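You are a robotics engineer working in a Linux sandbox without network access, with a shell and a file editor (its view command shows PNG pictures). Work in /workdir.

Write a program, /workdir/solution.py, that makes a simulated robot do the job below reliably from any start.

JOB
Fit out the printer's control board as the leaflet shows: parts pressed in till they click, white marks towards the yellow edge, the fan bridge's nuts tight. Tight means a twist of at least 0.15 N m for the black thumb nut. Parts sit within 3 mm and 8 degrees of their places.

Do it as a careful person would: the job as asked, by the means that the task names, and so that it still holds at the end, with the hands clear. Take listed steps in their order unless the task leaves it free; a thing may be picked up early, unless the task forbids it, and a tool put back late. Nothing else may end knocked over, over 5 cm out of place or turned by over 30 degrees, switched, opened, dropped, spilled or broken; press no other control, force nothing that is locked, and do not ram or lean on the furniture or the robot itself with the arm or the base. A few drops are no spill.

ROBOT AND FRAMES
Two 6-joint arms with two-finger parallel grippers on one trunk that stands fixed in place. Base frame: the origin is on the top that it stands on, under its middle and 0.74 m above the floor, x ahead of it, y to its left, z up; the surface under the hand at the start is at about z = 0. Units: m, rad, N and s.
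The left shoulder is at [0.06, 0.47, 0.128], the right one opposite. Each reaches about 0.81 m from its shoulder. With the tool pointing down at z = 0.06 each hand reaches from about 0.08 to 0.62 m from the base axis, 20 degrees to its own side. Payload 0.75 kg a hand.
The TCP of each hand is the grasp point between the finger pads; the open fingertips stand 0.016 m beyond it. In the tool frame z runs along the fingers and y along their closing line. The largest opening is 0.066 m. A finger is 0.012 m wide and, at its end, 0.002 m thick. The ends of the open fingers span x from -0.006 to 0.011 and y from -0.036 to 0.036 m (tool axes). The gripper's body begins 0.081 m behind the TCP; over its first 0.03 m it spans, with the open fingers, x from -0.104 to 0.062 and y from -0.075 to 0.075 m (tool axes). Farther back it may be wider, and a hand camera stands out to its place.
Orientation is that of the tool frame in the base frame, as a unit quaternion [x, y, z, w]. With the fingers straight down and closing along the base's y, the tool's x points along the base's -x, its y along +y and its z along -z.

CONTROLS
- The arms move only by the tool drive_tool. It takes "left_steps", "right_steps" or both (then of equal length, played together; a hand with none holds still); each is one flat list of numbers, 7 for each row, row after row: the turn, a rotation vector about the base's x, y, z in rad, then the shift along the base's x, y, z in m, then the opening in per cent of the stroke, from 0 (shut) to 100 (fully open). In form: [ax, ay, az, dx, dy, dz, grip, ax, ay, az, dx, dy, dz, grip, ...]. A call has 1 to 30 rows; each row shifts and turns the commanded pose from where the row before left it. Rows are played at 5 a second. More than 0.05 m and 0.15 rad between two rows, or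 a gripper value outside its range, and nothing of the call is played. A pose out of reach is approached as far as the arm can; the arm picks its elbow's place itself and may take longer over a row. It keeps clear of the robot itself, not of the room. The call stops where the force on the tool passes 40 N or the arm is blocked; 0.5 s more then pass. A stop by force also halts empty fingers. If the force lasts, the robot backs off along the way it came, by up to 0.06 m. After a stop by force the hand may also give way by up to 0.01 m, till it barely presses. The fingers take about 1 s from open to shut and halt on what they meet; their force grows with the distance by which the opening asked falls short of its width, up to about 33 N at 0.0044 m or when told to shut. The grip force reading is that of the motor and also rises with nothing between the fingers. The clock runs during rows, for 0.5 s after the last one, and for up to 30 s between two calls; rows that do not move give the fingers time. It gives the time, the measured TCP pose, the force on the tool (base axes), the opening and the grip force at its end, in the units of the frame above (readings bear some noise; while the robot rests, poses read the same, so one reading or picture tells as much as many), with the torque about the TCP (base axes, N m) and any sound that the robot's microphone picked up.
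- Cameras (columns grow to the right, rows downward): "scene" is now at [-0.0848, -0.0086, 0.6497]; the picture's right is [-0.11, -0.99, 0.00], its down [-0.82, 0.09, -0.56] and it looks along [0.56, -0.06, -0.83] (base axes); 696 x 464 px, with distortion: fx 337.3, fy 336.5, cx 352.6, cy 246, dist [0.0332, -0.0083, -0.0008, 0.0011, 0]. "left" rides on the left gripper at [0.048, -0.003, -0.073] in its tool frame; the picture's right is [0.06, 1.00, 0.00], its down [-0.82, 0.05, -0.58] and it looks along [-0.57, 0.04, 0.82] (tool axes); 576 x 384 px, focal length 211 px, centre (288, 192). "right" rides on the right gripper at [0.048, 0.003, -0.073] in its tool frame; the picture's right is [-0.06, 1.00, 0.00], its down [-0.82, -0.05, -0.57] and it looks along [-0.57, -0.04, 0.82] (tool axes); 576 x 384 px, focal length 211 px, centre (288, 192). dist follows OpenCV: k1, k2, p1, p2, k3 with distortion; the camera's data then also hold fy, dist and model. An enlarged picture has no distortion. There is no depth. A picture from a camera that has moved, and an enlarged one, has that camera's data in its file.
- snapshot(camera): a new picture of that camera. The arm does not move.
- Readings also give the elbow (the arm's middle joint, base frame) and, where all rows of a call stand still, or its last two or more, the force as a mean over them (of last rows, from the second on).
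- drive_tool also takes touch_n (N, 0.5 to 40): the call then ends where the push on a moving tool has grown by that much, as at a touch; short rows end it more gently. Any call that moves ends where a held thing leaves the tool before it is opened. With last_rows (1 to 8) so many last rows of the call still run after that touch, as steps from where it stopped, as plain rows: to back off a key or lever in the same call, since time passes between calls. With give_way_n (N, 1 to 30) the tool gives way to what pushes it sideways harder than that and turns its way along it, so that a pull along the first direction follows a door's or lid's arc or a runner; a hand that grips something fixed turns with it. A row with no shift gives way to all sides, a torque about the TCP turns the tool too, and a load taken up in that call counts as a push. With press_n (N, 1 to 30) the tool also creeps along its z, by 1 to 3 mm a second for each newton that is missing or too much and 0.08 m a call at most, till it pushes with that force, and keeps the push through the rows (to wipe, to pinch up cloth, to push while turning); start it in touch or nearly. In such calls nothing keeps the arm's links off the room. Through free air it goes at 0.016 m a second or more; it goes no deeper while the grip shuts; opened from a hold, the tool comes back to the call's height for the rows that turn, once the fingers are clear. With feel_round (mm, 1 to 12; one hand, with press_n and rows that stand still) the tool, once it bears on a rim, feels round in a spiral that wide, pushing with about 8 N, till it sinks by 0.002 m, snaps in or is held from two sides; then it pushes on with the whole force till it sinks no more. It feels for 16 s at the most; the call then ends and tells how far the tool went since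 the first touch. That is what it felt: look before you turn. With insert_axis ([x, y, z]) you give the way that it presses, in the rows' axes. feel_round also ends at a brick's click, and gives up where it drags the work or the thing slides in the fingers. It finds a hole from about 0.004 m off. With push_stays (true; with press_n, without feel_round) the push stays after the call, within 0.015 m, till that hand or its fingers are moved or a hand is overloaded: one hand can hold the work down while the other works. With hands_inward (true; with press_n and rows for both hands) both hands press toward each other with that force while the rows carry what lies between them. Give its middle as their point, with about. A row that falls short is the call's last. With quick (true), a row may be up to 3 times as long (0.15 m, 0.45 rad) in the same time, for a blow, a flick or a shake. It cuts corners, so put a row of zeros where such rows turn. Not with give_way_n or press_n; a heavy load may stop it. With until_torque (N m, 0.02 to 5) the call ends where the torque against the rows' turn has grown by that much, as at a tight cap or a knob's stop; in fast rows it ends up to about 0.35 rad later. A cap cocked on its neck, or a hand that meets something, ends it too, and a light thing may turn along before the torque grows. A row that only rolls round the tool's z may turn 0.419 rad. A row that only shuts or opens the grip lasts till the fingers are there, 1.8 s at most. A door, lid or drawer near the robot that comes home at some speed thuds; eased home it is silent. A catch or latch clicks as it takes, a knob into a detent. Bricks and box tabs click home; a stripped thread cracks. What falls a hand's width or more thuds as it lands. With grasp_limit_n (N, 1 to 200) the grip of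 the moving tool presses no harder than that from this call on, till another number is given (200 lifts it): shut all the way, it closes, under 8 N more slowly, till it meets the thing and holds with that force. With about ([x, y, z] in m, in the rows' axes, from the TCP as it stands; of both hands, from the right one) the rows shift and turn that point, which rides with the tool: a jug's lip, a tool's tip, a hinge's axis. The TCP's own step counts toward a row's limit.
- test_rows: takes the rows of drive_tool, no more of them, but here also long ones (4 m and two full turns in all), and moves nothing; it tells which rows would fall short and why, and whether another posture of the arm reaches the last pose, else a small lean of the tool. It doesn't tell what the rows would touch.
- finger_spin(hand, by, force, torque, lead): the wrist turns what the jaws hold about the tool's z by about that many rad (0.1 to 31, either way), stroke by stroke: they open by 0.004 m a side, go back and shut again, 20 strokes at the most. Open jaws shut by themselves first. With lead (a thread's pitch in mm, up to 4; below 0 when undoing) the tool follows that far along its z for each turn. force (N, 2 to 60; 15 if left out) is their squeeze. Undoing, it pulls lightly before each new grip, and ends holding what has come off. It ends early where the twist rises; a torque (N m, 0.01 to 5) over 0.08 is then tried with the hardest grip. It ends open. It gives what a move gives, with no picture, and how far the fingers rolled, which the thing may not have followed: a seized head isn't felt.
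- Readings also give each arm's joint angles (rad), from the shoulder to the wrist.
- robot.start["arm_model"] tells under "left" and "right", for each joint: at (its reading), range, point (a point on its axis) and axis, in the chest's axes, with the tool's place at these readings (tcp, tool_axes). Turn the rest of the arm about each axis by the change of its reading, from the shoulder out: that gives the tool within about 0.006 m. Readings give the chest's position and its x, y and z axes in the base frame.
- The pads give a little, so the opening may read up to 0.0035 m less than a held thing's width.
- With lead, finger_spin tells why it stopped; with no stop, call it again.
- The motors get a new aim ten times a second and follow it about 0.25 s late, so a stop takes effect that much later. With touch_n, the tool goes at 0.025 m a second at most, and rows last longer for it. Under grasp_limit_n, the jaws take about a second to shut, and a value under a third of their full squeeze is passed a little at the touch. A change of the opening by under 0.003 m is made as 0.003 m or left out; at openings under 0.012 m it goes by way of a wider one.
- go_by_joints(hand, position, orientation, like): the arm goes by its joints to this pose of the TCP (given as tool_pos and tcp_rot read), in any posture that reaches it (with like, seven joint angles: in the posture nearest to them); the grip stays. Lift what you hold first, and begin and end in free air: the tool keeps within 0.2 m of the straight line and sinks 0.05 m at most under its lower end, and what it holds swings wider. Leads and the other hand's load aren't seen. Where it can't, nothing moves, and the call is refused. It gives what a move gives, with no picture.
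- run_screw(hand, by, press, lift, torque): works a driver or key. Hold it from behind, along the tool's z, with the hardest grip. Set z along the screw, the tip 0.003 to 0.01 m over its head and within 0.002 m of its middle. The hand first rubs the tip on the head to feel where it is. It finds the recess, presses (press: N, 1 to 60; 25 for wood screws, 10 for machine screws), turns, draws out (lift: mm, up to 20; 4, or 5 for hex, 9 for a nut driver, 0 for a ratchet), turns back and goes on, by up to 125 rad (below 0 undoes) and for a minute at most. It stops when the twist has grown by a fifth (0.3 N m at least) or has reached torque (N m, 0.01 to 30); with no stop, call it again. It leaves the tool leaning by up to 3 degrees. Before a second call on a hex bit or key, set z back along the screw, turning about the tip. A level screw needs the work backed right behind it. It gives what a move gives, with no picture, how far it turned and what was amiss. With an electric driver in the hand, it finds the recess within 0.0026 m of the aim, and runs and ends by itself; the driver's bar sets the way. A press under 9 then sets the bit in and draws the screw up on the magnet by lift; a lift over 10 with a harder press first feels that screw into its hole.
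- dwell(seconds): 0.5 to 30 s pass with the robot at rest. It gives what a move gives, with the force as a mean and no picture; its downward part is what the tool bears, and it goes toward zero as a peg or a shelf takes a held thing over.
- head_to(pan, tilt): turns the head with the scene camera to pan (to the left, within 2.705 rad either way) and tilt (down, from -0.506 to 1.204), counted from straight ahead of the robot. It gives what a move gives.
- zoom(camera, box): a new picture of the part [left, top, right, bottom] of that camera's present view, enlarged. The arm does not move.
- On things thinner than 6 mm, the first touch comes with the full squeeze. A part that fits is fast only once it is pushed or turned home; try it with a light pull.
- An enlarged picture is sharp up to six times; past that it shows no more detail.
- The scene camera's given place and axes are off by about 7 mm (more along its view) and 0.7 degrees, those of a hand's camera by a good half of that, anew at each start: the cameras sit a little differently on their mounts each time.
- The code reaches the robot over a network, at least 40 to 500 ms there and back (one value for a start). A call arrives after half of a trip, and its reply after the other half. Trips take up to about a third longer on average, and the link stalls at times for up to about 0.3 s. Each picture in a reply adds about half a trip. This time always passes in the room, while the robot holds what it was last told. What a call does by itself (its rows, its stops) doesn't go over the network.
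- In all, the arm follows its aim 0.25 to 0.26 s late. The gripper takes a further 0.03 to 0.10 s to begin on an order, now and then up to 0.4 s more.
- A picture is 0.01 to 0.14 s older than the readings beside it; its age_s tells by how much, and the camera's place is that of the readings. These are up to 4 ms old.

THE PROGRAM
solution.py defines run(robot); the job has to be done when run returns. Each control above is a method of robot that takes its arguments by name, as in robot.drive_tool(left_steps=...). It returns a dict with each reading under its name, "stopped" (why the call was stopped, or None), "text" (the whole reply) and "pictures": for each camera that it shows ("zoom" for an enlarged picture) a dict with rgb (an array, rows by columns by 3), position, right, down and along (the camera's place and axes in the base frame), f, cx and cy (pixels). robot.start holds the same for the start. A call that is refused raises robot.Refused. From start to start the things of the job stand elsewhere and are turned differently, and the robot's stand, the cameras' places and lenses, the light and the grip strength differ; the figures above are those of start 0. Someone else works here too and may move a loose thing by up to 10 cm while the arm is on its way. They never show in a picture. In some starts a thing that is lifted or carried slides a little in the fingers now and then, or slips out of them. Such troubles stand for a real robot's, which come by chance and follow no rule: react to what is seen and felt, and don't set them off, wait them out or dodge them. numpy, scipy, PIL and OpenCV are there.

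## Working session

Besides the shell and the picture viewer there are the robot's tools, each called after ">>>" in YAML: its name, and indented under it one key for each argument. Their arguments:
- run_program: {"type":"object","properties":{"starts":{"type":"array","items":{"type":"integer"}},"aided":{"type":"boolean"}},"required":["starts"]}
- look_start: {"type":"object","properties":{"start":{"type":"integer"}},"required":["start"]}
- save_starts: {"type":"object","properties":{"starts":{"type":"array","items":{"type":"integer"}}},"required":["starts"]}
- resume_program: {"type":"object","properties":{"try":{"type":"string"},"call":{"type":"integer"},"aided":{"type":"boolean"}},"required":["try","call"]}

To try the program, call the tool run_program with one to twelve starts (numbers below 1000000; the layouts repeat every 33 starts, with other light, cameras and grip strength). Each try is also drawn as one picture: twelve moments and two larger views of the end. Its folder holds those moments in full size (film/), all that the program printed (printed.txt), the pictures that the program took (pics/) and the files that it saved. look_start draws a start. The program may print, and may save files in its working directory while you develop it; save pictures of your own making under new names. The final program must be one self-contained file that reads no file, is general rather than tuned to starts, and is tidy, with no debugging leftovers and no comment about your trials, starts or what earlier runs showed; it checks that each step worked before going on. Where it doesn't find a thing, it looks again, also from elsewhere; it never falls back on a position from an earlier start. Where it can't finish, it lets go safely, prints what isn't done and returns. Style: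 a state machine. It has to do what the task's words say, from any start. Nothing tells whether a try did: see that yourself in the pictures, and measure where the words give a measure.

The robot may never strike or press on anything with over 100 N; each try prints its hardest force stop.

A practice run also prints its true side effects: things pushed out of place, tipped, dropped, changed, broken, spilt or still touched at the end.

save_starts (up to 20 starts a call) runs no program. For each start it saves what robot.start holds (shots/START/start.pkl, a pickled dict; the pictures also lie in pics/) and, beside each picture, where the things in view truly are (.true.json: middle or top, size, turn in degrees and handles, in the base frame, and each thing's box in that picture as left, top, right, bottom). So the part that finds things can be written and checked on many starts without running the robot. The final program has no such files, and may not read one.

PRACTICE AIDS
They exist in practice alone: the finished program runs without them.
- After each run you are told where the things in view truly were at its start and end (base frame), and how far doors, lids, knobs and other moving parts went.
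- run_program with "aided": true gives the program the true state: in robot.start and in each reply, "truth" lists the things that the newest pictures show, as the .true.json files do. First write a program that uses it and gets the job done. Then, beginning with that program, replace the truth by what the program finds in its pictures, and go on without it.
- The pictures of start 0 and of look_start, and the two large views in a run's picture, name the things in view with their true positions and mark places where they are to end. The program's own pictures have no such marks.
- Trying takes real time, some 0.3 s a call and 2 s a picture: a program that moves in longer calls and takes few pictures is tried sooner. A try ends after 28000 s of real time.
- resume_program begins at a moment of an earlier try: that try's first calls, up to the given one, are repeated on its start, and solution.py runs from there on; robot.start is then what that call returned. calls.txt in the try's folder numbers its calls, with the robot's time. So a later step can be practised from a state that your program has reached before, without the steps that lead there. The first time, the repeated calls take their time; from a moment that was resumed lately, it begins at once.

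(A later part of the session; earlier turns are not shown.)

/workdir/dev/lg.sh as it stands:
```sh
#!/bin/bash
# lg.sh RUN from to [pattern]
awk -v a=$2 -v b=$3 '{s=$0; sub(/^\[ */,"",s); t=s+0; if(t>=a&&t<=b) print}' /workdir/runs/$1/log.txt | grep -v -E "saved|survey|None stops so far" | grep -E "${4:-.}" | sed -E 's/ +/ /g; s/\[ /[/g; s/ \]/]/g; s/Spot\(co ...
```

```bash
cd /workdir && cat src/75_finder.py src/65_spots.py
```

```text
# ---------------------------------------------------------------------------------------------
# Finding parts
# ---------------------------------------------------------------------------------------------

KINDS = list(dict.fromkeys(kind for kind, _ in PLAN))


def usual_area(kind):
    """About how much of its own colour a part shows."""
    if kind is BRIDGE:
        return 1500.0
    size = kind.body.solids[0][0].max(0) - kind.body.solids[0][0].min(0)
    return max(250.0, 0.6 * float(size @ np.roll(size, 1)))


def sighted(kind, camera, fit):
    """A part that is known from this one fit."""
    seen, covariance, _ = fit.weighed(fit.pose, doubt(0.1, 5) ** 2, kind.shape.middle)
    return Part(kind, camera.pose @ seen, covariance + doubt(0.7 * DEG, 1.3) ** 2)


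def agree(a, b):
    """Whether two sightings are of one part, lying the same way."""
    turns = [S @ F for S in a.kind.symmetry for F in (np.eye(4), a.kind.flip) if F is not None]
    return a.kind is b.kind and norm(a.middle - b.middle) < 5 and min(angle_between(a.pose @ T, b.pose) for T in turns) < 10 * DEG


class Finder:
    """Seeks patches of colour with all cameras, and recognises them from close by."""

    def __init__(self, bench):
        self.bench, self.rig, self.room = bench, bench.rig, bench.room
        self.dismissed = []

    def scan(self, camera, picture):
        """Brings the patches up to date from a picture."""
        bench = self.bench
        known = [(MAST, np.eye(4)), (BASES, np.eye(4)), (LEAFLET, bench.leaflet), (FITTINGS, bench.board)] + bench.mounted()
        known += [(part.kind.body, part.pose) for part in bench.parts if part.holder is not None]
        known += [thing for arm in self.rig.arms for thing in arm.fingers() + [(PALM, arm.tool)] * (arm is not camera)]
        for spot in find_spots(picture, known, bench.board, bench.mat):
            same = [old for old in bench.spots if old.colour == spot.colour and norm(old.at - spot.at) < 22]
            explained = any(part.kind.body.distance(carry(inverse(part.pose), spot.at)) < 12 for part in bench.parts)
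            if not explained and all(old.area < 1.5 * spot.area for old in same):
                bench.spots = [old for old in bench.spots if old not in same] + [spot]

    def survey(self):
        """Looks over the whole bench with the scene camera."""
        for arm in self.rig.arms:
            self.bench.park(arm)
        self.bench.spots = []
        for x, y in itertools.product((170, 450), (-460, -155, 155, 460)):
            self.scan(self.rig.scene, self.rig.scene.close_up(around((x, y, 10), (165, 175, 30))))

    def look_at(self, target, distances, slope=57 * DEG, earlier=()):
        """Brings a hand's camera to look at a point, from another side than earlier cameras. Returns that arm, or None."""
        for arm in sorted(self.rig.arms, key=lambda arm: norm(SHOULDERS[arm.name] - target)):
            if arm.load is not None:
                continue
            self.bench.make_way(arm)
            postures = self.bench.viewpoints(arm, target, distances, 2500)
            if len(postures):
                eyes = (forward(arm.name, postures) @ arm.mount)[:, :3, 3] - target
                cost = 0.5 * np.abs(postures - arm.joints).max(1) + ((np.arcsin(unit(eyes)[:, 2]) - slope) / (12 * DEG)) ** 2
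                cost += (np.linalg.norm(eyes, axis=1) - distances[0]) / 60
                for camera in earlier:
                    cost += 12 * np.maximum(0, unit(eyes) @ unit(camera[:3, 3] - target) - 0.7)
                arm.grip = FULL_OPENING
                self.room.travel(arm, postures[cost.argmin()])
                return arm
        return None

    def look_around(self, target):
        arm = self.look_at(target, (230, 300), 65 * DEG)
        if arm is not None:
            self.scan(arm, arm.snapshot())

    def examine(self, spot):
        """Looks closely at a patch, from several sides, and notes the part that it is, if any."""
        bench = self.bench
        bench.spots.remove(spot)
        self.dismissed.append(spot)
        wanted = [kind for kind in KINDS if kind.colour == spot.colour and kind is not BRIDGE
                  and sum(kind is k for k, _ in PLAN) > sum(kind is k for k, _ in bench.fitted)]
        at, cameras, guesses = spot.at, [], []
        for attempt in range(5):
            arm = self.look_at(at, (125, 220), earlier=cameras)
            if arm is None:
                break
            cameras.append(arm.pose)
            part, fit = self.identify(arm, wanted, at, guesses[-2:])
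            if part is not None:
                if any(agree(part, guess) for guess in guesses) or fit.edges > 0.7 and fit.colour > 0.6:
                    return self.note(part, spot)
                guesses, at = guesses + [part], np.r_[part.middle[:2], at[2]]
            elif attempt >= 2 * len(guesses) + (spot.area > 100 or spot.colour not in PATCH_SIZES):
                break

    def identify(self, arm, kinds, at, guesses):
        """The part of one of these kinds that the hand's camera shows near a point, if any, and its fit."""
        bench, size = self.bench, max(kind.shape.radius for kind in kinds)
        picture = arm.close_up(around(at, size + 18))
        near, area = patch_near(picture, kinds[0].colour, carry(inverse(arm.pose), at), size + 18)
        if area < 10:
            return None, None
        near = self.on_bench(picture, near, at[2])
        picture = arm.close_up(around(carry(arm.pose, near), size + 2))
        hidden = bench.covers(arm, kinds)
        fits = [(kind, locate(picture, kind, near, hidden)) for kind in kinds]
        fits += [(guess.kind, Matcher(picture, guess.kind.shape, near, hidden).track(inverse(arm.pose) @ guess.pose, doubt(0.08, 3)))
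                 for guess in guesses]
        for kind, fit in sorted(fits, key=lambda pair: -pair[1].score):
            middle = carry(arm.pose @ fit.pose, kind.shape.middle)
            if (fit.good and fit.score > 60 and fit.seen > 2.5 * kind.shape.radius and -12 < bench.afloat(kind, arm.pose @ fit.pose) < 8
                    and all(shape.distance(carry(inverse(place), middle)) > 1 for shape, place in bench.mounted())):
                return sighted(kind, arm, fit), fit
        return None, None

    def on_bench(self, picture, near, height):
        """Moves a point along its line of sight to the height at which a part's middle would be there."""
        at = on_plane(picture, picture.project(near), height)
        if height < 30:
            on_mat = MAT.distance(carry(inverse(self.bench.mat), (*at[:2], 4))) < 0
            at = on_plane(picture, picture.project(near), 18 if on_mat else 10)
        return carry(inverse(picture.camera), at)

    def note(self, part, patch):
        bench, to_part = self.bench, inverse(part.pose)
        self.dismissed.remove(patch)
        bench.parts = [old for old in bench.parts if norm(old.middle - part.middle) > 15] + [part]
        bench.spots = [spot for spot in bench.spots if part.kind.body.distance(carry(to_part, spot.at)) > 10]

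    def examine_bridge(self, spot):
        """Fits the bridge, in any direction, to a patch that may be one of its fans or both."""
        bench = self.bench
        bench.spots.remove(spot)
        self.dismissed.append(spot)
        arm = self.look_at(spot.at, (220, 280), 68 * DEG)
        if arm is None:
            return
        picture = arm.close_up(around(spot.at, (150, 150, 20)))
        matcher, fits = Matcher(picture, BRIDGE.shape, None, bench.covers(arm, spot)), []
        heights = [spot.at[2]] + [BOARD_HEIGHT + 30, BOARD_HEIGHT + 48] * over_board(bench.board, spot.at)
        for height, angle, fan in itertools.product(heights, np.arange(0, np.pi, 12 * DEG), (-30, 0, 30)):
            middle = self.on_bench(picture, carry(inverse(arm.pose), spot.at), height)
            T = pose(arm.pose[:3, :3].T @ spin(2, angle), middle) @ shift((0, fan, -10))
            fits.append((matcher.cues.scorer(T, matcher.sight(T, 150, 200))(np.zeros((1, 6)), middle, 2.0)[0], T))
        fits = [matcher.track(T, doubt(0.07, 5)) for _, T in sorted(fits, key=lambda pair: -pair[0])[:4]]
        fit = max(fits, key=lambda fit: fit.score)
        if fit.good and fit.seen > 300:
            self.note(sighted(BRIDGE, arm, fit), spot)

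    def looks(self, near):
        """Ever wider searches for patches."""
        if near is not None:
            yield self.look_around(near)
        yield None
        for _ in range(2):
            yield self.survey()
            board = self.bench.board
            places = [carry(board, (x, y, 10 - BOARD_HEIGHT)) for x, y in ((125, 90), (125, -90), (0, 170), (0, -170))]
            places += [carry(board, 10 * Z)] + [np.array([x, side * y, 10.0]) for side in (-1, 1)
                                                for x, y in ((130, 120), (170, 330), (400, 330), (560, 330), (400, 570), (170, 620))]
            for place in places if near is None else sorted(places, key=lambda place: norm(place - near)):
                yield self.look_around(place)
            self.dismissed = []

    def find(self, kind, near=None):
        """A loose part of this kind, or None; `near` is where one was last seen."""
        bench = self.bench

        def known():
            return [part for part in bench.parts if part.kind is kind]

        def odds(spot):
            away = norm(spot.at - (bench.board[:3, 3] if near is None else near))
            clutter = over_board(bench.board, spot.at) and (near is None or kind.colour in ("green", "black"))
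            return abs(np.log(spot.area / usual_area(kind))) + max(0.0, away - 450 * (near is None)) / 200 + 1.5 * clutter

        if known():
            return known()[0]
        for count, _ in enumerate(self.looks(near)):
            for _ in range(4):
                spots = [spot for spot in bench.spots if spot.colour == kind.colour and odds(spot) < 1.5 + 0.5 * count
                         and not any(old.colour == spot.colour and norm(old.at - spot.at) < 15 for old in self.dismissed)]
                if not spots:
                    break
                (self.examine_bridge if kind is BRIDGE else self.examine)(min(spots, key=odds))
                if known():
                    return known()[0]
        return None
# ---------------------------------------------------------------------------------------------
# Patches of colour
# ---------------------------------------------------------------------------------------------

PART_COLOURS = sorted({kind.colour for kind, _ in PLAN})
# Least width, least area and greatest length of a patch, for the colours that the bench itself has.
PATCH_SIZES = {"black": (6, 90, 130), "gold": (3, 25, 65), "orange": (3, 25, 65), "green": (3, 25, 65)}
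BENCH_LOW, BENCH_HIGH = np.array([-60.0, -760.0]), np.array([700.0, 760.0])  # where parts are sought


@dataclass(eq=False)
class Spot:
    """A patch of colour that may be a part."""
    colour: str
    at: np.ndarray
    area: float


def over_board(board, point):
    return bool((np.abs(carry(inverse(board), point)[:2]) < (70, 109)).all())


def on_plane(picture, pixel, height):
    """The point at this height that a pixel shows."""
    ray, eye = picture.ray(pixel) @ picture.camera[:3, :3].T, picture.camera[:3, 3]
    return eye + ray * ((height - eye[2]) / np.minimum(ray[..., 2:], -0.05))


def outlines(picture, things):
    """Mask of the pixels that these things, with their poses in the base frame, cover."""
    mask = np.zeros(picture.size[::-1], "u1")
    for shape, place in things:
        for corners, _, _ in shape.solids:
            seen = carry(inverse(picture.camera) @ place, corners)
            ahead, behind = seen[seen[:, 2] > 5], seen[seen[:, 2] <= 5]
            if len(ahead):
                cuts = [a + (b - a) * (a[2] - 5) / (a[2] - b[2]) for a in ahead for b in behind]
                pixels = np.clip(picture.project(np.vstack([ahead] + cuts)), -30000, 30000)
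                cv2.fillConvexPoly(mask, cv2.convexHull(np.round(pixels).astype(np.int32)), 1)
    return mask


def find_spots(picture, known, board, mat):
    """The patches of the parts' colours in a picture, but for the things known to be there."""
    rim = np.array([(u, v) for u in np.linspace(0, 1, 5) for v in np.linspace(0, 1, 5)]) * picture.size
    footprint, eye = on_plane(picture, rim, 10)[:, :2], picture.camera[:3, 3]
    low, high = np.maximum(footprint.min(0), BENCH_LOW), np.minimum(footprint.max(0), BENCH_HIGH)
    if (high - low).min() < 30:
        return []
    grid = np.stack(np.meshgrid(np.arange(low[0], high[0]), np.arange(low[1], high[1]), [10.0]), -1)[:, :, 0]
    seen = carry(inverse(picture.camera), grid)
    pixels = picture.project(seen).astype("f")
    from_above = cv2.remap(cv2.blur(picture.rgb, (2, 2)), pixels, None, cv2.INTER_LINEAR, borderMode=cv2.BORDER_REPLICATE)
    covered = cv2.remap(outlines(picture, known) | (picture.rgb.max(2) == 0), pixels, None, cv2.INTER_NEAREST)
    usable = picture.shows(seen) & (seen[..., 2] < 2.5 * picture.focal) & (cv2.dilate(covered, np.ones((5, 5))) == 0)
    tone = np.clip(np.sqrt(from_above) * 230, 0, 255).astype("u1")
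    stands_out = usable & (cv2.absdiff(tone, cv2.medianBlur(tone, 71)).max(2) > 22)
    likeness, spots = colour_maps(from_above), []
    for colour in PART_COLOURS:
        mask = (stands_out & (likeness[COLOURS.index(colour)] > 0.5)).astype("u1")
        thinnest, smallest, longest = PATCH_SIZES.get(colour, (2, 15, 65))
        mask = cv2.morphologyEx(mask, cv2.MORPH_CLOSE, np.ones((3, 3)))
        mask = cv2.morphologyEx(mask, cv2.MORPH_OPEN, np.ones((thinnest, thinnest)))
        _, _, stats, middles = cv2.connectedComponentsWithStats(mask)
        share = cv2.blur(likeness[COLOURS.index(colour)] * usable, (61, 61))
        for (_, _, width, height, area), middle in zip(stats[1:], middles[1:]):
            sprawling = colour == "gold" and share[int(middle[1]), int(middle[0])] > 0.45
            if area > smallest and max(width, height) < longest and not sprawling:
                at = np.r_[low + middle, 10.0]
                higher = eye + (at - eye) * (eye[2] - BOARD_HEIGHT - 8) / (eye[2] - 10)
                start, end = carry(inverse(board), [eye, at])
                if over_board(board, higher):
                    spots.append(Spot(colour, higher, float(area)))
                elif SURROUNDINGS.distance(carry(inverse(mat), at)) > 0 and SUPPLY.cast(start, (end - start)[None])[0][0] > 1:
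                    spots.append(Spot(colour, at, float(area)))
    return spots
```

```bash
cd /workdir && W=160 dev/lg.sh 038_start50 0 140 "bridge|examine"; W=160 dev/lg.sh 038_start76 0 160 "bridge|examine";  W=160 dev/lg.sh 038_start76 158 290 "examine|look around|locate thumb nut e 0.[5-9]"; W=160 dev/lg.sh 038_start76 448 850 "examine|look around|locate thumb nut e 0.[5-9]|survey" ; grep survey runs/038_start76/log.txt | cut -c1-1200
```

```text
[0 #0] STATE prepare fan bridge cpu 0
[79 #50] STATE locate_bridge fan bridge cpu 4
[84 #52] bridge 'black', ([231.41, 271.3 , 10.]), area=799.0) e 0.26 c 0.75 []
[87 #54] bridge 'black', ([229.55, 509.32, 10.]), area=642.0) e 0.09 c 0.74 []
[94 #57] bridge 'black', ([417.03, -47.19, 10.]), area=449.0) e 0.09 c 0.85 []
[102 #60] bridge 'black', ([427.59, 373.66, 10.]), area=449.0) e 0.85 c 0.99 [array([435.54, 345.45, 19.29])]
[102 #60] STATE begin_part fan bridge cpu 6
[102 #60] STATE find fan bridge cpu 6
[102 #60] STATE pick fan bridge cpu 6
[108 #63] watch left fan bridge OK e 0.86 c 0.99 seen 813 sure 0 turned 0.6 side 0.9 depth 0.2 (raw +0.2 0.1deg) sd 0.9
[114 #67] STATE inspect fan bridge cpu 6
[114 #68] watch left fan bridge OK e 0.84 c 1.00 seen 780 sure 0 turned 0.3 side 0.4 depth -0.1 (raw -1.1 0.0deg) sd 0.9
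[114 #68] STATE lay_bridge fan bridge cpu 6
[121 #71] watch left fan bridge OK e 0.79 c 0.99 seen 792 sure 0 turned 0.3 side 0.0 depth -0.0 (raw -0.8 0.2deg) sd 0.9
[134 #85] watch left fan bridge OK e 0.77 c 0.99 seen 741 sure 0 turned 0.3 side 0.1 depth -0.0 (raw -0.8 0.3deg) sd 0.9
[140 #89] STATE check_bridge fan bridge cpu 7
[140 #90] watch left fan bridge OK e 0.84 c 0.99 seen 832 sure 0 turned 0.4 side 0.1 depth -0.1 (raw -0.2 0.0deg) sd 0.9
[140 #90] examine 'black', ([388.84, -222.32, 10.]), area=428.0)
[0 #0] STATE prepare fan bridge cpu 0
[85 #50] STATE locate_bridge fan bridge cpu 5
[92 #52] bridge 'black', ([173.08, 203.01, 10.]), area=636.0) e 0.25 c 0.70 []
[98 #55] bridge 'black', ([439.64, -434.5 , 10.]), area=505.0) e 0.06 c 0.71 []
[105 #58] bridge 'black', ([431.11, 75.17, 10.]), area=487.0) e 0.17 c 0.83 [array([435.54, 43.06, 19.59])]
[105 #58] STATE begin_part fan bridge cpu 6
[105 #58] STATE find fan bridge cpu 6
[105 #58] STATE pick fan bridge cpu 6
[117 #62] watch right fan bridge OK e 0.82 c 0.99 seen 808 sure 0 turned 0.4 side 3.5 depth 1.5 (raw +0.5 0.1deg) sd 0.9
[126 #69] STATE inspect fan bridge cpu 6
[126 #70] watch right fan bridge OK e 0.83 c 1.00 seen 753 sure 0 turned 0.4 side 0.4 depth 0.1 (raw +0.9 0.0deg) sd 0.9
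[126 #70] STATE lay_bridge fan bridge cpu 7
[137 #74] watch right fan bridge OK e 0.79 c 1.00 seen 755 sure 0 turned 0.3 side 0.0 depth 0.0 (raw +0.6 0.2deg) sd 0.9
[153 #89] watch right fan bridge OK e 0.80 c 1.00 seen 747 sure 0 turned 0.5 side 0.2 depth 0.1 (raw +0.3 0.3deg) sd 0.9
[158 #93] STATE check_bridge fan bridge cpu 7
[158 #94] watch right fan bridge OK e 0.84 c 1.00 seen 840 sure 0 turned 0.3 side 0.4 depth 0.4 (raw +0.5 0.0deg) sd 0.9
[158 #94] examine 'black', ([317.7 , -509.51, 10.]), area=228.0)
[158 #94] examine 'black', ([317.7 , -509.51, 10.]), area=228.0)
[179 #106] examine 'black', ([385.24, 135.08, 10.]), area=184.0)
[210 #128] examine 'black', ([313.02, -471. , 10.]), area=152.0)
[221 #134] examine 'black', ([197.32, -459.96, 10.]), area=139.0)
[235 #142] look around [464.14 -111.63 11.45]
[235 #142] examine 'black', ([412.22, -117.98, 10.]), area=544.0)
[255 #151] examine 'black', ([457.16, -114.96, 10.]), area=364.0)
[258 #154] locate thumb nut e 0.61 c 0.99 seen 190 score 480 [453.6 -113.62 17.27] tilt 1
[264 #157] locate thumb nut e 0.64 c 0.98 seen 203 score 669 [452.36 -113.1 17.] tilt 1
[448 #280] examine 'black', ([408.32, -126.23, 71.]), area=1485.0)
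[461 #295] examine 'black', ([359.86, -165.29, 71.]), area=623.0)
[474 #301] examine 'black', ([197.31, -475.08, 10.]), area=108.0)
[491 #308] look around [457.98 -109.28 11.45]
[491 #308] examine 'black', ([179.13, 1.63, 10.]), area=619.0)
[503 #312] examine 'black', ([294.81, -17.55, 10.]), area=238.0)
[532 #326] examine 'black', ([385.48, 34.54, 10.]), area=132.0)
[549 #333] examine 'black', ([400.61, -173.28, 71.]), area=1130.0)
[576 #348] look around [463.92 -289.18 10.86]
[576 #348] examine 'black', ([410.22, -285.36, 10.]), area=495.0)
[585 #354] examine 'black', ([247.63, -438.91, 10.]), area=214.0)
[594 #360] examine 'black', ([309.78, -409.73, 10.]), area=175.0)
[601 #366] examine 'black', ([361.8 , -25.25, 10.]), area=100.0)
[612 #371] look around [330.41 -33.44 11.61]
[612 #371] examine 'black', ([364.5, 156. , 10.]), area=94.0)
[621 #375] examine 'black', ([366.19, -279.18, 71.]), area=397.0)
[642 #385] locate thumb nut e 0.88 c 0.00 seen 11 score 23 [394.76 -307.37 83.77] tilt 116
[649 #391] examine 'black', ([361.51, -116.41, 71.]), area=380.0)
[657 #397] examine 'black', ([362.89, -215.25, 71.]), area=335.0)
[679 #411] look around [341.62 -373.26 10.5]
[679 #411] examine 'black', ([363.99, -250.17, 71.]), area=298.0)
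[688 #417] examine 'black', ([377.67, -154.53, 71.]), area=204.0)
[696 #423] examine 'black', ([371.94, -297.58, 71.]), area=122.0)
[726 #440] look around [335.97 -203.56 74.05]
[726 #440] examine 'black', ([371.84, -329.13, 10.]), area=265.0)
[740 #448] look around [130. -120. 10.]
[744 #450] look around [170. -330. 10.]
[744 #450] examine 'black', ([249.01, -497.56, 10.]), area=149.0)
[756 #456] examine 'black', ([362.26, -285.53, 71.]), area=130.0)
[772 #464] look around [400. -330. 10.]
[775 #466] look around [560. -330. 10.]
[778 #468] look around [400. -570. 10.]
[782 #470] look around [170. -620. 10.]
[789 #473] look around [130. 120. 10.]
[792 #475] look around [170. 330. 10.]
[796 #477] look around [400. 330. 10.]
[798 #479] look around [560. 330. 10.]
[803 #481] look around [400. 570. 10.]
[806 #483] look around [170. 620. 10.]
[808 #492] examine 'black', ([173.06, 203.14, 10.]), area=632.0)
[816 #495] examine 'black', ([439.23, -435.13, 10.]), area=524.0)
[824 #499] locate thumb nut e 0.66 c 0.99 seen 201 score 671 [435.04 -436.77 17.1] tilt 1
[828 #502] locate thumb nut e 0.64 c 0.99 seen 189 score 612 [436.05 -436.66 17.16] tilt 2
[  85 #50]  survey green(396,-272):537 black(198,-460):132 green(282,-292):325 red(201,-351):311 black(318,-510):228 black(313,-471):152 blue(266,-554):304 gold(369,-615):361 green(363,-552):576 green(234,-473):506 green(278,-184):31 green(277,-151):95 orange(342,-512):610 orange(279,-472):728 red(343,-497):31 teal(263,-521):613 black(440,-435):505 black(466,91):134 green(356,-188):44 green(357,-153):118 black(291,-96):116 black(431,11):482 black(457,22):166 black(431,75):487 blue(298,-25):350 gold(384,41):356 gold(488,96):475 green(400,-133):36 green(287,-100):215 green(388,-98):174 purple(360,-24):309 black(385,135):184 black(173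,203):636 blue(394,145):330
[ 210 #128]  survey green(355,-229):116 black(197,-460):139 green(282,-292):319 green(279,-249):36 green(317,-225):29 red(202,-351):310 black(320,-510):218 black(313,-471):152 blue(266,-554):306 gold(369,-615):362 green(363,-552):576 green(234,-473):513 green(278,-146):59 orange(342,-512):607 orange(279,-472):727 red(343,-497):27 teal(263,-521):611 black(440,-436):549 black(369,-283):333 black(366,-248):267 black(367,-213):267 black(364,-178):204 black(369,-152):260 green(358,-254):182 black(369,-117):394 black(291,-96):117 blue(297,-25):352 gold(384,41):356 gold(488,96):489 green(364,-107):383 green(287,-100):214 purple(360,-24):310 black(385,135):182 black(173,203):639 blue(394,145):329
[ 461 #295]  survey black(364,-250):298 green(353,-238):373 black(197,-475):108 black(197,-453):112 black(312,-416):94 green(281,-296):328 green(314,-226):48 red(201,-351):311 black(320,-509):232 black(313,-471):152 blue(266,-554):307 gold(369,-615):363 green(363,-552):573 green(234,-473):508 orange(342,-512):609 orange(279,-472):728 red(343,-497):18 teal(263,-521):615 black(439,-435):527 black(366,-279):397 black(363,-215):335 black(360,-165):623 green(306,-130):48 green(281,-103):254 black(362,-116):380 blue(297,-25):351 gold(384,41):357 gold(488,95):509 green(357,-105):405 purple(359,-24):307 black(385,135):183 black(173,203):627 blue(394,145):333
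[ 808 #492]  survey green(353,-238):381 black(197,-453):112 black(312,-416):94 green(281,-296):322 green(314,-226):48 red(201,-351):313 black(320,-509):239 black(313,-471):152 blue(266,-554):306 gold(369,-615):363 green(363,-552):575 green(234,-473):508 orange(342,-512):609 orange(279,-472):728 red(342,-497):24 teal(263,-521):612 black(439,-435):524 black(366,-279):395 black(365,-247):210 black(363,-215):335 black(359,-164):584 green(306,-130):48 green(281,-103):256 black(361,-116):339 blue(297,-25):351 gold(384,41):356 gold(488,95):510 green(357,-105):411 purple(359,-24):311 black(385,135):183 black(173,203):632 blue(394,145):329
```

```bash
cd /workdir && cat src/70_survey.py
```

```text
# ---------------------------------------------------------------------------------------------
# Looking at the bench
# ---------------------------------------------------------------------------------------------

MAT_COLOUR = np.array([0.64, 0.71, 0.77])
BOARD_JITTER = np.array([0, 0, 1.2 * DEG, 1.5, 1.5, 0])  # by so much the board may seem to move from one look to the next


def in_view(camera, things):
    """Shapes with poses in the base frame, as poses in a camera's frame."""
    return [(shape, inverse(camera.pose) @ place) for shape, place in things]


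def around(point, reach):
    """Corners of a flat box about a point."""
    return point + reach * np.array(list(itertools.product((-1, 1), (-1, 1), (-0.6, 0.6))))


@dataclass(eq=False)
class Part:
    kind: Kind
    place: np.ndarray       # its pose in the base frame or, while it is held, in the tool's
    covariance: np.ndarray  # of that pose, in its own axes about its middle
    holder: Arm = None
    sure: float = 0.0       # evidence that it is this way round, and not flipped

    @property
    def pose(self):
        return self.place if self.holder is None else self.holder.tool @ self.place

    @pose.setter
    def pose(self, value):
        self.place = value if self.holder is None else inverse(self.holder.tool) @ value

    @property
    def middle(self):
        return carry(self.pose, self.kind.shape.middle)

    @property
    def swing(self):
        """Its move, in its own axes, when it swings by one rad between the fingers that hold it."""
        tool = inverse(self.place)
        move = np.r_[tool[:3, 1], np.cross(tool[:3, 1], self.kind.shape.middle - carry(tool, TIP - 3 * Z))]
        return move * (self.holder is not None)

    def loosen(self, angle, distance):
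        """Allows for its having moved by so much."""
        self.covariance = self.covariance + doubt(angle, distance) ** 2

    def flip(self):
        axes = twice(self.kind.flip)
        self.place, self.covariance, self.sure = self.place @ self.kind.flip, axes.T @ self.covariance @ axes, -self.sure

    def pinch(self, arm, place):
        """An arm has taken it; the fingers have centred it and turned it into their line."""
        kept = twice(place).T @ np.diag([0, 1, 0, 1, 0, 1]) @ twice(place)
        self.place, self.covariance, self.holder, arm.load = place, kept @ self.covariance @ kept.T, arm, self
        self.loosen(2 * DEG, 0.5)


class Bench:
    """What is known of the board and of the parts about it."""

    def __init__(self, robot):
        self.rig = Rig(robot)
        self.room = Room(self.rig)
        self.calibration = None
        self.mat = self.leaflet = None  # their poses; the mat's frame is the board's where that first stood
        self.parts = []     # loose and held parts that have been recognised
        self.fitted = []    # kinds, with their poses in the board's frame
        self.spots = []     # patches that have not been looked at closely

    @property
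    def board(self):
        return self.calibration.board

    @property
    def looks(self):
        """The board's model; the bridge counts as a part of it once it is fitted."""
        return BRIDGED_BOARD if any(kind is BRIDGE for kind, _ in self.fitted) else BOARD

    def mounted(self):
        """The fitted parts, as shapes with poses."""
        return [(kind.body, self.board @ seat) for kind, seat in self.fitted]

    def covers(self, camera, subject=None, astray=np.eye(4)):
        """What may hide a part from a camera or, with no part given, the board. The other hand may be `astray`."""
        things = [(shape, place if arm is camera else astray @ place) for arm in self.rig.arms for shape, place in arm.fingers()]
        things += [(shape, place) for shape, place in self.mounted() if subject is not None or shape is not BRIDGE.body]
        things += [(PALM, arm.tool) for arm in self.rig.arms if arm is not camera]
        things += [(part.kind.body, part.pose) for part in self.parts if part is not subject and part.holder is not None]
        if subject is not None and self.calibration is not None:
            things += [(BOARD_BODY, self.board @ shift(-1.5 * Z)), (HOLDERS, self.mat)]
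        return in_view(camera, things)

    def floors(self):
        return [(TABLE, self.mat @ shift(-BOARD_HEIGHT * Z)), (MAT, self.mat)]

    def afloat(self, kind, place, floors=None):
        """How far a part at this pose would be from what it could rest on; below zero it would sink in."""
        corners = carry(place, kind.shape.hull)
        floors = floors or self.floors() + [(BOARD_BODY, self.board)] + self.mounted()
        return float(min(shape.distance(carry(inverse(T), corners)).min() for shape, T in floors))

    def park(self, arm):
        if np.abs(arm.joints - arm.home).max() > 0.1:
            self.room.travel(arm, arm.home)

    def make_way(self, arm):
        """Takes the other arm out of this one's way."""
        self.park(self.rig.other(arm))

    def balance(self, camera, picture):
        """Sets a camera's white from the mat beside the board."""
        spots = np.array([(x, side * y, 8 - BOARD_HEIGHT) for x in range(-130, 131, 20) for y in range(150, 351, 20) for side in (-1, 1)])
        spots = carry(inverse(picture.camera) @ self.board, spots)
        u, v = picture.project(spots[picture.shows(spots)]).astype(int).T
        colours = cv2.blur(picture.rgb, (3, 3))[v, u]
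        colours = colours[colours.sum(1) >= np.percentile(colours.sum(1), 50)] if len(colours) > 30 else []
        if len(colours):
            camera.white = camera.white * np.median(colours, 0) / MAT_COLOUR

    def spot_board(self):
        """Finds the board with the scene camera, among the green patches in view."""
        scene = self.rig.scene
        overview = scene.snapshot()
        green = (colour_maps(overview.rgb)[COLOURS.index("board")] > 0.5).astype("u1")
        _, _, stats, middles = cv2.connectedComponentsWithStats(cv2.morphologyEx(green, cv2.MORPH_CLOSE, np.ones((5, 5))))
        yellow = cv2.dilate(colour_maps(overview.rgb)[COLOURS.index("gold")], np.ones((5, 5)))
        patches = [(np.sum(yellow[top:top + height + 5, left:left + width] > 0.5) / area, middle)
                   for (left, top, width, height, area), middle in zip(stats[1:], middles[1:]) if area > 800]
        for (_, middle), angle in itertools.product(sorted(patches, key=lambda patch: -patch[0])[:4], (0, -8 * DEG, 8 * DEG)):
            guess = pose(spin(2, angle), on_plane(overview, middle, BOARD_HEIGHT))
            picture = scene.close_up(carry(guess, BOARD.hull * 1.25))
            fit = Matcher(picture, BOARD, None).track(inverse(scene.pose) @ guess, doubt(0.04, 10), tries=5, enough=0.5)
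            if fit.edges > 0.4:
                seen = scene.pose @ fit.pose
                return overview, fit, pose(spin(2, np.arctan2(seen[1, 0], seen[0, 0])), (*seen[:2, 3], BOARD_HEIGHT))
        raise Trouble("the board is not in view")

    def find_board(self):
        overview, fit, self.mat = self.spot_board()
        self.calibration = Calibration(self.rig, self.mat)
        self.calibration.see_board(self.rig.scene, fit, BOARD.middle)
        self.balance(self.rig.scene, overview)
        self.find_leaflet()

    def follow_board(self):
        """Looks whether the board has been shifted, and where to."""
        for arm in self.rig.arms:
            self.park(arm)
        scene = self.rig.scene
        picture, expected = scene.close_up(carry(self.board, BOARD.hull * 1.5)), inverse(scene.pose) @ self.board

        def fit_near(T, reach):
            hidden = [(kind.body, T @ seat) for kind, seat in self.fitted if kind is not BRIDGE]
            return Matcher(picture, self.looks, None, hidden).track(T, np.diag([0.004, 0.004, reach / 150, reach, reach, 2]), tries=4, enough=0.5)

        fit = max((fit_near(fit_near(expected, reach).pose, 1.5) for reach in (3, 8, 14, 20)), key=lambda fit: fit.score)
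        if fit.edges < 0.35:
            raise Trouble("the board is not in view")
        step = gap(self.board, scene.pose @ fit.pose) * (0, 0, 1, 1, 1, 0)
        if norm(step[3:]) > 2 or abs(step[2]) > 2 * DEG:
            self.calibration.board = nudge(step, self.board[:3, 3]) @ self.board
            self.calibration.allow_board_shift(20)
            self.calibration.see_board(scene, fit, BOARD.middle)
            self.room.furnish(self.board, self.mat, self.leaflet)

    def note_board(self, seen, pivot):
        """Follows the board where the work on it has shifted it a little."""
        step = gap(self.board, seen, pivot) * (0, 0, 1, 1, 1, 0)
        step -= np.clip(step, -BOARD_JITTER, BOARD_JITTER) * 0.5
        if norm(step[3:]) > 1.2 or abs(step[2]) > 0.25 * DEG:
            self.calibration.board = nudge(step, carry(self.board, pivot)) @ self.board
            self.room.furnish(self.board, self.mat, self.leaflet)

    def find_leaflet(self):
        """Finds the foot of the leaflet, which stands behind the board."""
        picture = self.rig.scene.snapshot()
        grid = np.stack(np.meshgrid(np.arange(150.0, 330, 2), np.arange(-500.0, 500, 2), [-BOARD_HEIGHT]), -1)[:, :, 0]
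        pixels = picture.project(carry(inverse(picture.camera) @ self.board, grid)).astype("f")
        _, saturation, value = cv2.split(cv2.cvtColor(cv2.remap(picture.rgb, pixels, None, cv2.INTER_LINEAR), cv2.COLOR_RGB2HSV))
        white = cv2.morphologyEx(((saturation < 0.14) & (value > 0.6)).astype("u1"), cv2.MORPH_OPEN, np.ones((3, 3)))
        count, labels, stats, _ = cv2.connectedComponentsWithStats(white)
        if count < 2 or stats[1:, 4].max() < 2000:
            raise Trouble("the leaflet is not in view")
        sheet = grid[labels == 1 + stats[1:, 4].argmax()]
        foot = np.percentile(sheet[:, 0], 1)
        across = sheet[sheet[:, 0] < foot + 25, 1]
        self.leaflet = self.board @ shift((foot - 2, (across.min() + across.max()) / 2, -BOARD_HEIGHT))
        self.room.furnish(self.board, self.mat, self.leaflet)

    def see_board(self, camera, picture, pivot=BOARD.middle):
        """Fits the board to a picture and learns from it. Returns the fit, or None."""
        fit = Matcher(picture, BOARD, None, self.covers(camera)).track(
            inverse(camera.pose) @ self.board, 1.5 * self.calibration.spread(camera, pivot), pivot, tries=4, enough=0.5)
        if fit.edges < 0.4 or fit.seen < 150:
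            return None
        self.calibration.see_board(camera, fit, pivot)
        self.room.furnish(self.board, self.mat, self.leaflet)
        return fit

    def see_fingers(self, arm):
        """Learns from the fingertips where the hand's camera sits."""
        tips, expected = finger_ends(arm.opening), inverse(arm.mount)
        picture = arm.close_up(carry(arm.tool, [(x, y * (arm.opening / 2 + 18), z) for x, z in ((16, 20), (-10, -5)) for y in (-1, 1)]))
        fit = Matcher(picture, tips, carry(expected, TIP)).track(expected, doubt(0.008, 2.5), TIP, tries=4, enough=0.4)
        if fit.edges > 0.25:
            self.calibration.see_fingers(arm, fit)

    def viewpoints(self, arm, target, distances, count=600):
        """Random postures in which the hand's camera sees a point just above its fingers."""
        up, bearing = np.arcsin(RANDOM.uniform(np.sin(38 * DEG), 1, count)), RANDOM.uniform(-np.pi, np.pi, count)
        eyes = shift(target) @ np.tile(np.eye(4), (count, 1, 1))
        eyes[:, :3, :3] = spin(2, bearing) @ spin(1, np.pi / 2 + up) @ spin(2, RANDOM.uniform(-np.pi, np.pi, count))
        eyes[:, :3, 3] -= eyes[:, :3, 2] * RANDOM.uniform(*distances, (count, 1))
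        tools = eyes @ pose(spin(0, -24 * DEG)) @ inverse(arm.mount)
        postures = backward(arm.name, tools)
        postures = postures[(leeway(postures) > 0.1) & (postures[:, 2] > 0.5) & (postures[:, 4] > 0.65)]
        postures = postures[self.room.clearance(arm, postures) > 25]
        eyes, blocked = (forward(arm.name, postures) @ arm.mount)[:, :3, 3], np.zeros(len(postures))
        for shape, place in ((BOARD_BODY, self.board), (LEAFLET, self.leaflet), (BASES, np.eye(4))):
            for start in carry(inverse(place), around(target, np.array([10, 10, 0]))[::2]):
                if shape.distance(start) > 0:
                    blocked += shape.cast(start, carry(inverse(place), eyes) - start)[0] < 1
        return postures[blocked <= blocked.min(initial=np.inf)]

    def calibrate(self, arm):
        """Looks at the board from several postures, to learn how the arm truly stands."""
        arm.grip, seen = FULL_OPENING, 0
        for attempt in range(12):
            postures = self.viewpoints(arm, carry(self.board, 10 * Z), (170, 420))
            postures = postures[np.argsort(np.abs(postures - arm.joints).max(1))[:60]]
            merit = [self.calibration.gain(arm, joints) - 0.5 * np.abs(joints - arm.joints).max() for joints in postures]
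            self.room.travel(arm, postures[np.argmax(merit)])
            if attempt == 0:
                self.balance(arm, arm.snapshot())
            seen += self.see_board(arm, arm.close_up(carry(self.board, BOARD.hull * 1.15))) is not None
            if seen == 6:
                self.park(arm)
                for opening in (60, 22):
                    self.rig.set_grip(arm, opening)
                    self.see_fingers(arm)
                self.mat = self.board
                return
        raise Trouble(f"the {arm.name} camera does not find the board")

    def watch(self, camera, part, angle, distance, picture=None, astray=np.eye(4)):
        """Looks at a part that may have moved by so much, and brings its pose up to date.

        Returns the share of its edges that were seen; nought, if it was not made out."""
        shape = part.kind.shape
        if picture is None:
            picture = camera.close_up(around(part.middle, shape.radius + 2 * distance))
        expected = inverse(camera.pose) @ part.pose
        matcher = Matcher(picture, shape, carry(expected, shape.middle), self.covers(camera, part, astray), 8 + 2 * distance)
        swing = part.swing * min(0.15, 4 / shape.radius)
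        fit = matcher.track(expected, doubt(angle, distance))
        spread = np.linalg.cholesky(doubt(angle, distance) ** 2 + np.outer(swing, swing) / 2)
        for share, enough in ((1, 0.7), (2.2, 0.58)):
            if part.holder is not None and fit.edges < enough:
                swung = max((matcher.track(expected @ nudge(side * share * swing, shape.middle), spread, tries=1) for side in (-1, 1)),
                            key=lambda other: other.score)
                fit = swung if swung.score > fit.score + 15 * share else fit
        for ribs in (-12 * DEG, 12 * DEG) if part.kind is NUT and fit.edges < 0.58 else ():
            turned = matcher.track(fit.pose @ pose(spin(2, ribs)), doubt(0.04, 1.0), tries=1)
            if turned.score > fit.score + 15:
                fit, expected = turned, expected @ pose(spin(2, gap(np.eye(4), inverse(expected) @ turned.pose)[2]))
        if part.kind.flip is not None and part.sure < 150 and fit.fair:
            flipped = matcher.track(fit.pose @ part.kind.flip, doubt(0.03, 0.7), tries=1)
            part.sure += fit.score - flipped.score
            if part.sure < 0:
                part.flip()
                fit, expected = flipped, expected @ part.kind.flip
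        if not fit.fair:
            return 0.0
        still = fit.weighed(expected, part.covariance + doubt(0.2 * angle, 0.2 * distance) ** 2, shape.middle)
        moved = max((fit.weighed(expected, part.covariance + doubt(share * angle, share * distance) ** 2 + np.outer(swing, swing), shape.middle)
                     for share in (0.3, 2.0)), key=lambda outcome: outcome[2])
        if moved[2] > still[2] + 2:
            seen, part.covariance, _ = moved
        elif camera is part.holder:  # a look from the same side tells nothing new of the distance
            seen, part.covariance, _ = fit.weighed(expected, part.covariance + doubt(0.2 * angle, 0.2 * distance) ** 2, shape.middle, 0.04)
        else:
            seen, part.covariance, _ = still
        part.pose = camera.pose @ seen
        return fit.edges

    def ground(self, part):
        """Draws a loose part's pose towards what it rests on."""
        height, up = self.afloat(part.kind, part.pose, self.floors()), np.r_[0, 0, 0, part.pose[2, :3]]
        variance = up @ part.covariance @ up + 1.0
        if height ** 2 < 9 * variance:
            gain = part.covariance @ up / variance
            part.place = part.place @ nudge(-gain * height, part.kind.shape.middle)
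            part.covariance = part.covariance - np.outer(gain, gain) * variance

    def compare_hands(self, part, taker):
        """Sees the other hand's fingers beside a held part, and gives the part the pose that it has for that hand.

        Returns that correction."""
        giver, tips, spread = part.holder, finger_ends(taker.opening), doubt(0.012, 2.0)
        picture = giver.close_up(np.vstack([carry(taker.tool, (tips.hull + tips.hull.clip((-2, -99, 16), (8, 99, 16))) / 2),
                                            around(part.middle, part.kind.shape.radius)]))
        self.watch(giver, part, 0.05, 1.0, picture)
        seen, covariance = inverse(giver.pose) @ taker.tool, spread ** 2
        hidden = in_view(giver, giver.fingers() + [(part.kind.body, part.pose)])
        fit = Matcher(picture, tips, carry(seen, TIP), hidden).track(seen, spread, TIP, enough=0.45)
        if fit.edges > 0.33:
            seen, covariance, _ = fit.weighed(seen, covariance, TIP, 0.02)
        held = inverse(giver.pose @ seen) @ part.pose
        carried = twice(held).T @ lever(carry(held, part.kind.shape.middle) - TIP)
        part.pose, part.covariance = taker.tool @ held, part.covariance + carried @ covariance @ carried.T
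        part.loosen(0.5 * DEG, 0.3)
        return taker.tool @ inverse(giver.pose @ seen)
```

```bash
cd /workdir && W=200 dev/lg.sh 038_start76 264 320; cat dev/cl.py | head -30; python3 dev/cl.py 038_start76 165 176 right
```

```text
[264 #157] locate relay e 0.23 c 0.81 seen 113 score 193 [452.11 -117.54 24.12] tilt 146
[264 #157] locate thumb nut e 0.64 c 0.98 seen 203 score 669 [452.36 -113.1 17.] tilt 1
[264 #157] STATE pick thumb nut cpu 18
[264 #157] first grasp right z [-0. 0. -1.] y [-0.59 -0.81 0.] tip [2.59 -1.88 4.1] w 23.8 c 0.64 lean 1 slant 0
[273 #160] watch right thumb nut OK e 0.67 c 0.99 seen 193 sure 234 turned 1.7 side 1.1 depth 0.1 (raw -0.1 0.4deg) sd 0.9
[273 #160] afloat -0.2 -> -0.1
[276 #162] settled False [-0.1 -0.34 0.07 1.13 -0.57 -0.08]
[278 #164] settled True [0.33 -0.05 0.02 0.16 -0.59 -0.6]
[279 #165] grip right 0.0 -> 22.3
[281 #166] STATE inspect thumb nut cpu 19
[281 #167] watch right thumb nut OK e 0.59 c 0.99 seen 183 sure 234 turned 1.9 side 0.1 depth 0.0 (raw -0.0 2.0deg) sd 0.9
[281 #167] next grasp (0.1) None | held z [0.01 -0. -1.] y [-0.61 -0.79 -0.] tip [2.68 -2.05 4.77] w 23.5 c 0.00
[281 #167] STATE start_nut thumb nut cpu 19
[289 #170] watch right thumb nut OK e 0.60 c 0.96 seen 184 sure 234 turned 0.2 side 0.0 depth 0.0 (raw +0.0 0.2deg) sd 0.9
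[289 #170] sight e 0.66 seen 469 board off [0.43 -0.7 -0.15] [0.83 -0.86 0.76] => turn [0.16 0.68 0.52] end [-1.73 0.6 14.36]
[290 #171] settled True [0.1 0.03 0.14 0.25 0.13 -0.26]
[292 #173] reply drive_tool stopped in row 2 (right hand): the force on the tool passed its limit at 40 N (the readings are from after the stop); the commanded pose is now the measured one stopped in 
[292 #173] TROUBLE stopped in row 2 (right hand): the force on the tool passed its limit at 40 N (the readings are from after the stop); the commanded pose is now the measured one
[292 #173] STATE recover thumb nut cpu 19
[302 #178] board now [339.76 -202.72 64.05] [0.19 -0.05 0.42]
[302 #178] STATE inspect thumb nut cpu 20
[302 #179] watch right thumb nut OK e 0.63 c 0.97 seen 182 sure 234 turned 1.3 side 0.6 depth 0.0 (raw +0.1 0.1deg) sd 2.0
[302 #179] next grasp (0.3) None | held z [0.01 -0.02 -1.] y [-0.6 -0.8 0.01] tip [2.28 -1.86 5.09] w 23.7 c 0.00
[302 #179] STATE start_nut thumb nut cpu 20
[311 #182] watch right thumb nut OK e 0.60 c 0.96 seen 182 sure 234 turned 0.1 side 0.0 depth -0.0 (raw +0.0 0.1deg) sd 1.8
[311 #182] sight e 0.70 seen 485 board off [0.23 0.23 -0.16] [0.57 -1.5 0.31] => turn [-0.52 0.15 -0.03] end [0.26 -0.21 12.83]
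[317 #188] settled True [-0.04 0.17 -0.1 -0.19 -0.33 -0.12]
exec(open('/workdir/dev/lib.py').read())
run,a,b,h=sys.argv[1],int(sys.argv[2]),int(sys.argv[3]),sys.argv[4]
for c in stream('/workdir/runs/%s/calls.pkl'%run):
    if a<=c['n']<=b:
        A=c['arms'][h]; k={k:(v if np.isscalar(v) else len(v)//7 if 'steps' in k else v) for k,v in c['args'].items()}
        print(c['n'],'%.0f'%c['clock'],c['control'][:6],*['%s=%s'%(x[:5],y) for x,y in k.items() if x!='hand'],'|',A['tool'][:3,3].round(1),'z',A['tool'][:3,2].round(3),'q6 %.2f'%A['joints'][5],'F',A['force'].round(0),'T %.2f'%A['torque'][2],'o %.1f'%A['opening'],(c['stopped'] or '')[:30])
165 279 drive_ right=1 | [ 453.3 -112.    30.1] z [-0.01  0.01 -1.  ] q6 -2.77 F [-3. -2.  1.] T -0.02 o 22.3 
166 281 drive_ right=7 | [ 452.7 -112.6   65.3] z [-0.02 -0.   -1.  ] q6 -2.77 F [ 0.  1. -3.] T -0.02 o 22.3 
168 287 drive_ right=23 | [ 386.5 -104.5  187.4] z [ 0.03 -0.   -1.  ] q6 -2.27 F [5. 6. 2.] T -0.02 o 22.3 
169 289 drive_ right=6 | [ 381.9 -109.2  137.3] z [ 0.02  0.01 -1.  ] q6 -2.28 F [5. 6. 1.] T -0.03 o 22.3 
171 290 drive_ right=2 | [ 383.7 -108.9  133.7] z [ 0.03  0.01 -1.  ] q6 -2.27 F [5. 6. 1.] T -0.01 o 22.3 
172 291 drive_ right=2 | [ 382.9 -109.9  131. ] z [ 0.03  0.01 -1.  ] q6 -2.26 F [2. 2. 2.] T -0.03 o 22.3 
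173 292 drive_ right=2 | [ 383.  -108.5  130.4] z [ 0.03  0.01 -1.  ] q6 -2.26 F [-2. -1. -1.] T 0.02 o 22.5 stopped in row 2 (right hand):
174 293 drive_ left_=2 | [ 383.  -108.5  130.5] z [ 0.03  0.01 -1.  ] q6 -2.26 F [-1. -2. -2.] T -0.01 o 22.5 
175 294 drive_ right=2 | [ 383.1 -108.5  130.6] z [ 0.03  0.01 -1.  ] q6 -2.26 F [-2. -2. -1.] T -0.01 o 22.5 
176 296 drive_ right=4 | [ 383.2 -108.5  151.4] z [ 0.02  0.01 -1.  ] q6 -2.26 F [-0.  0. -2.] T 0.01 o 22.5 
```

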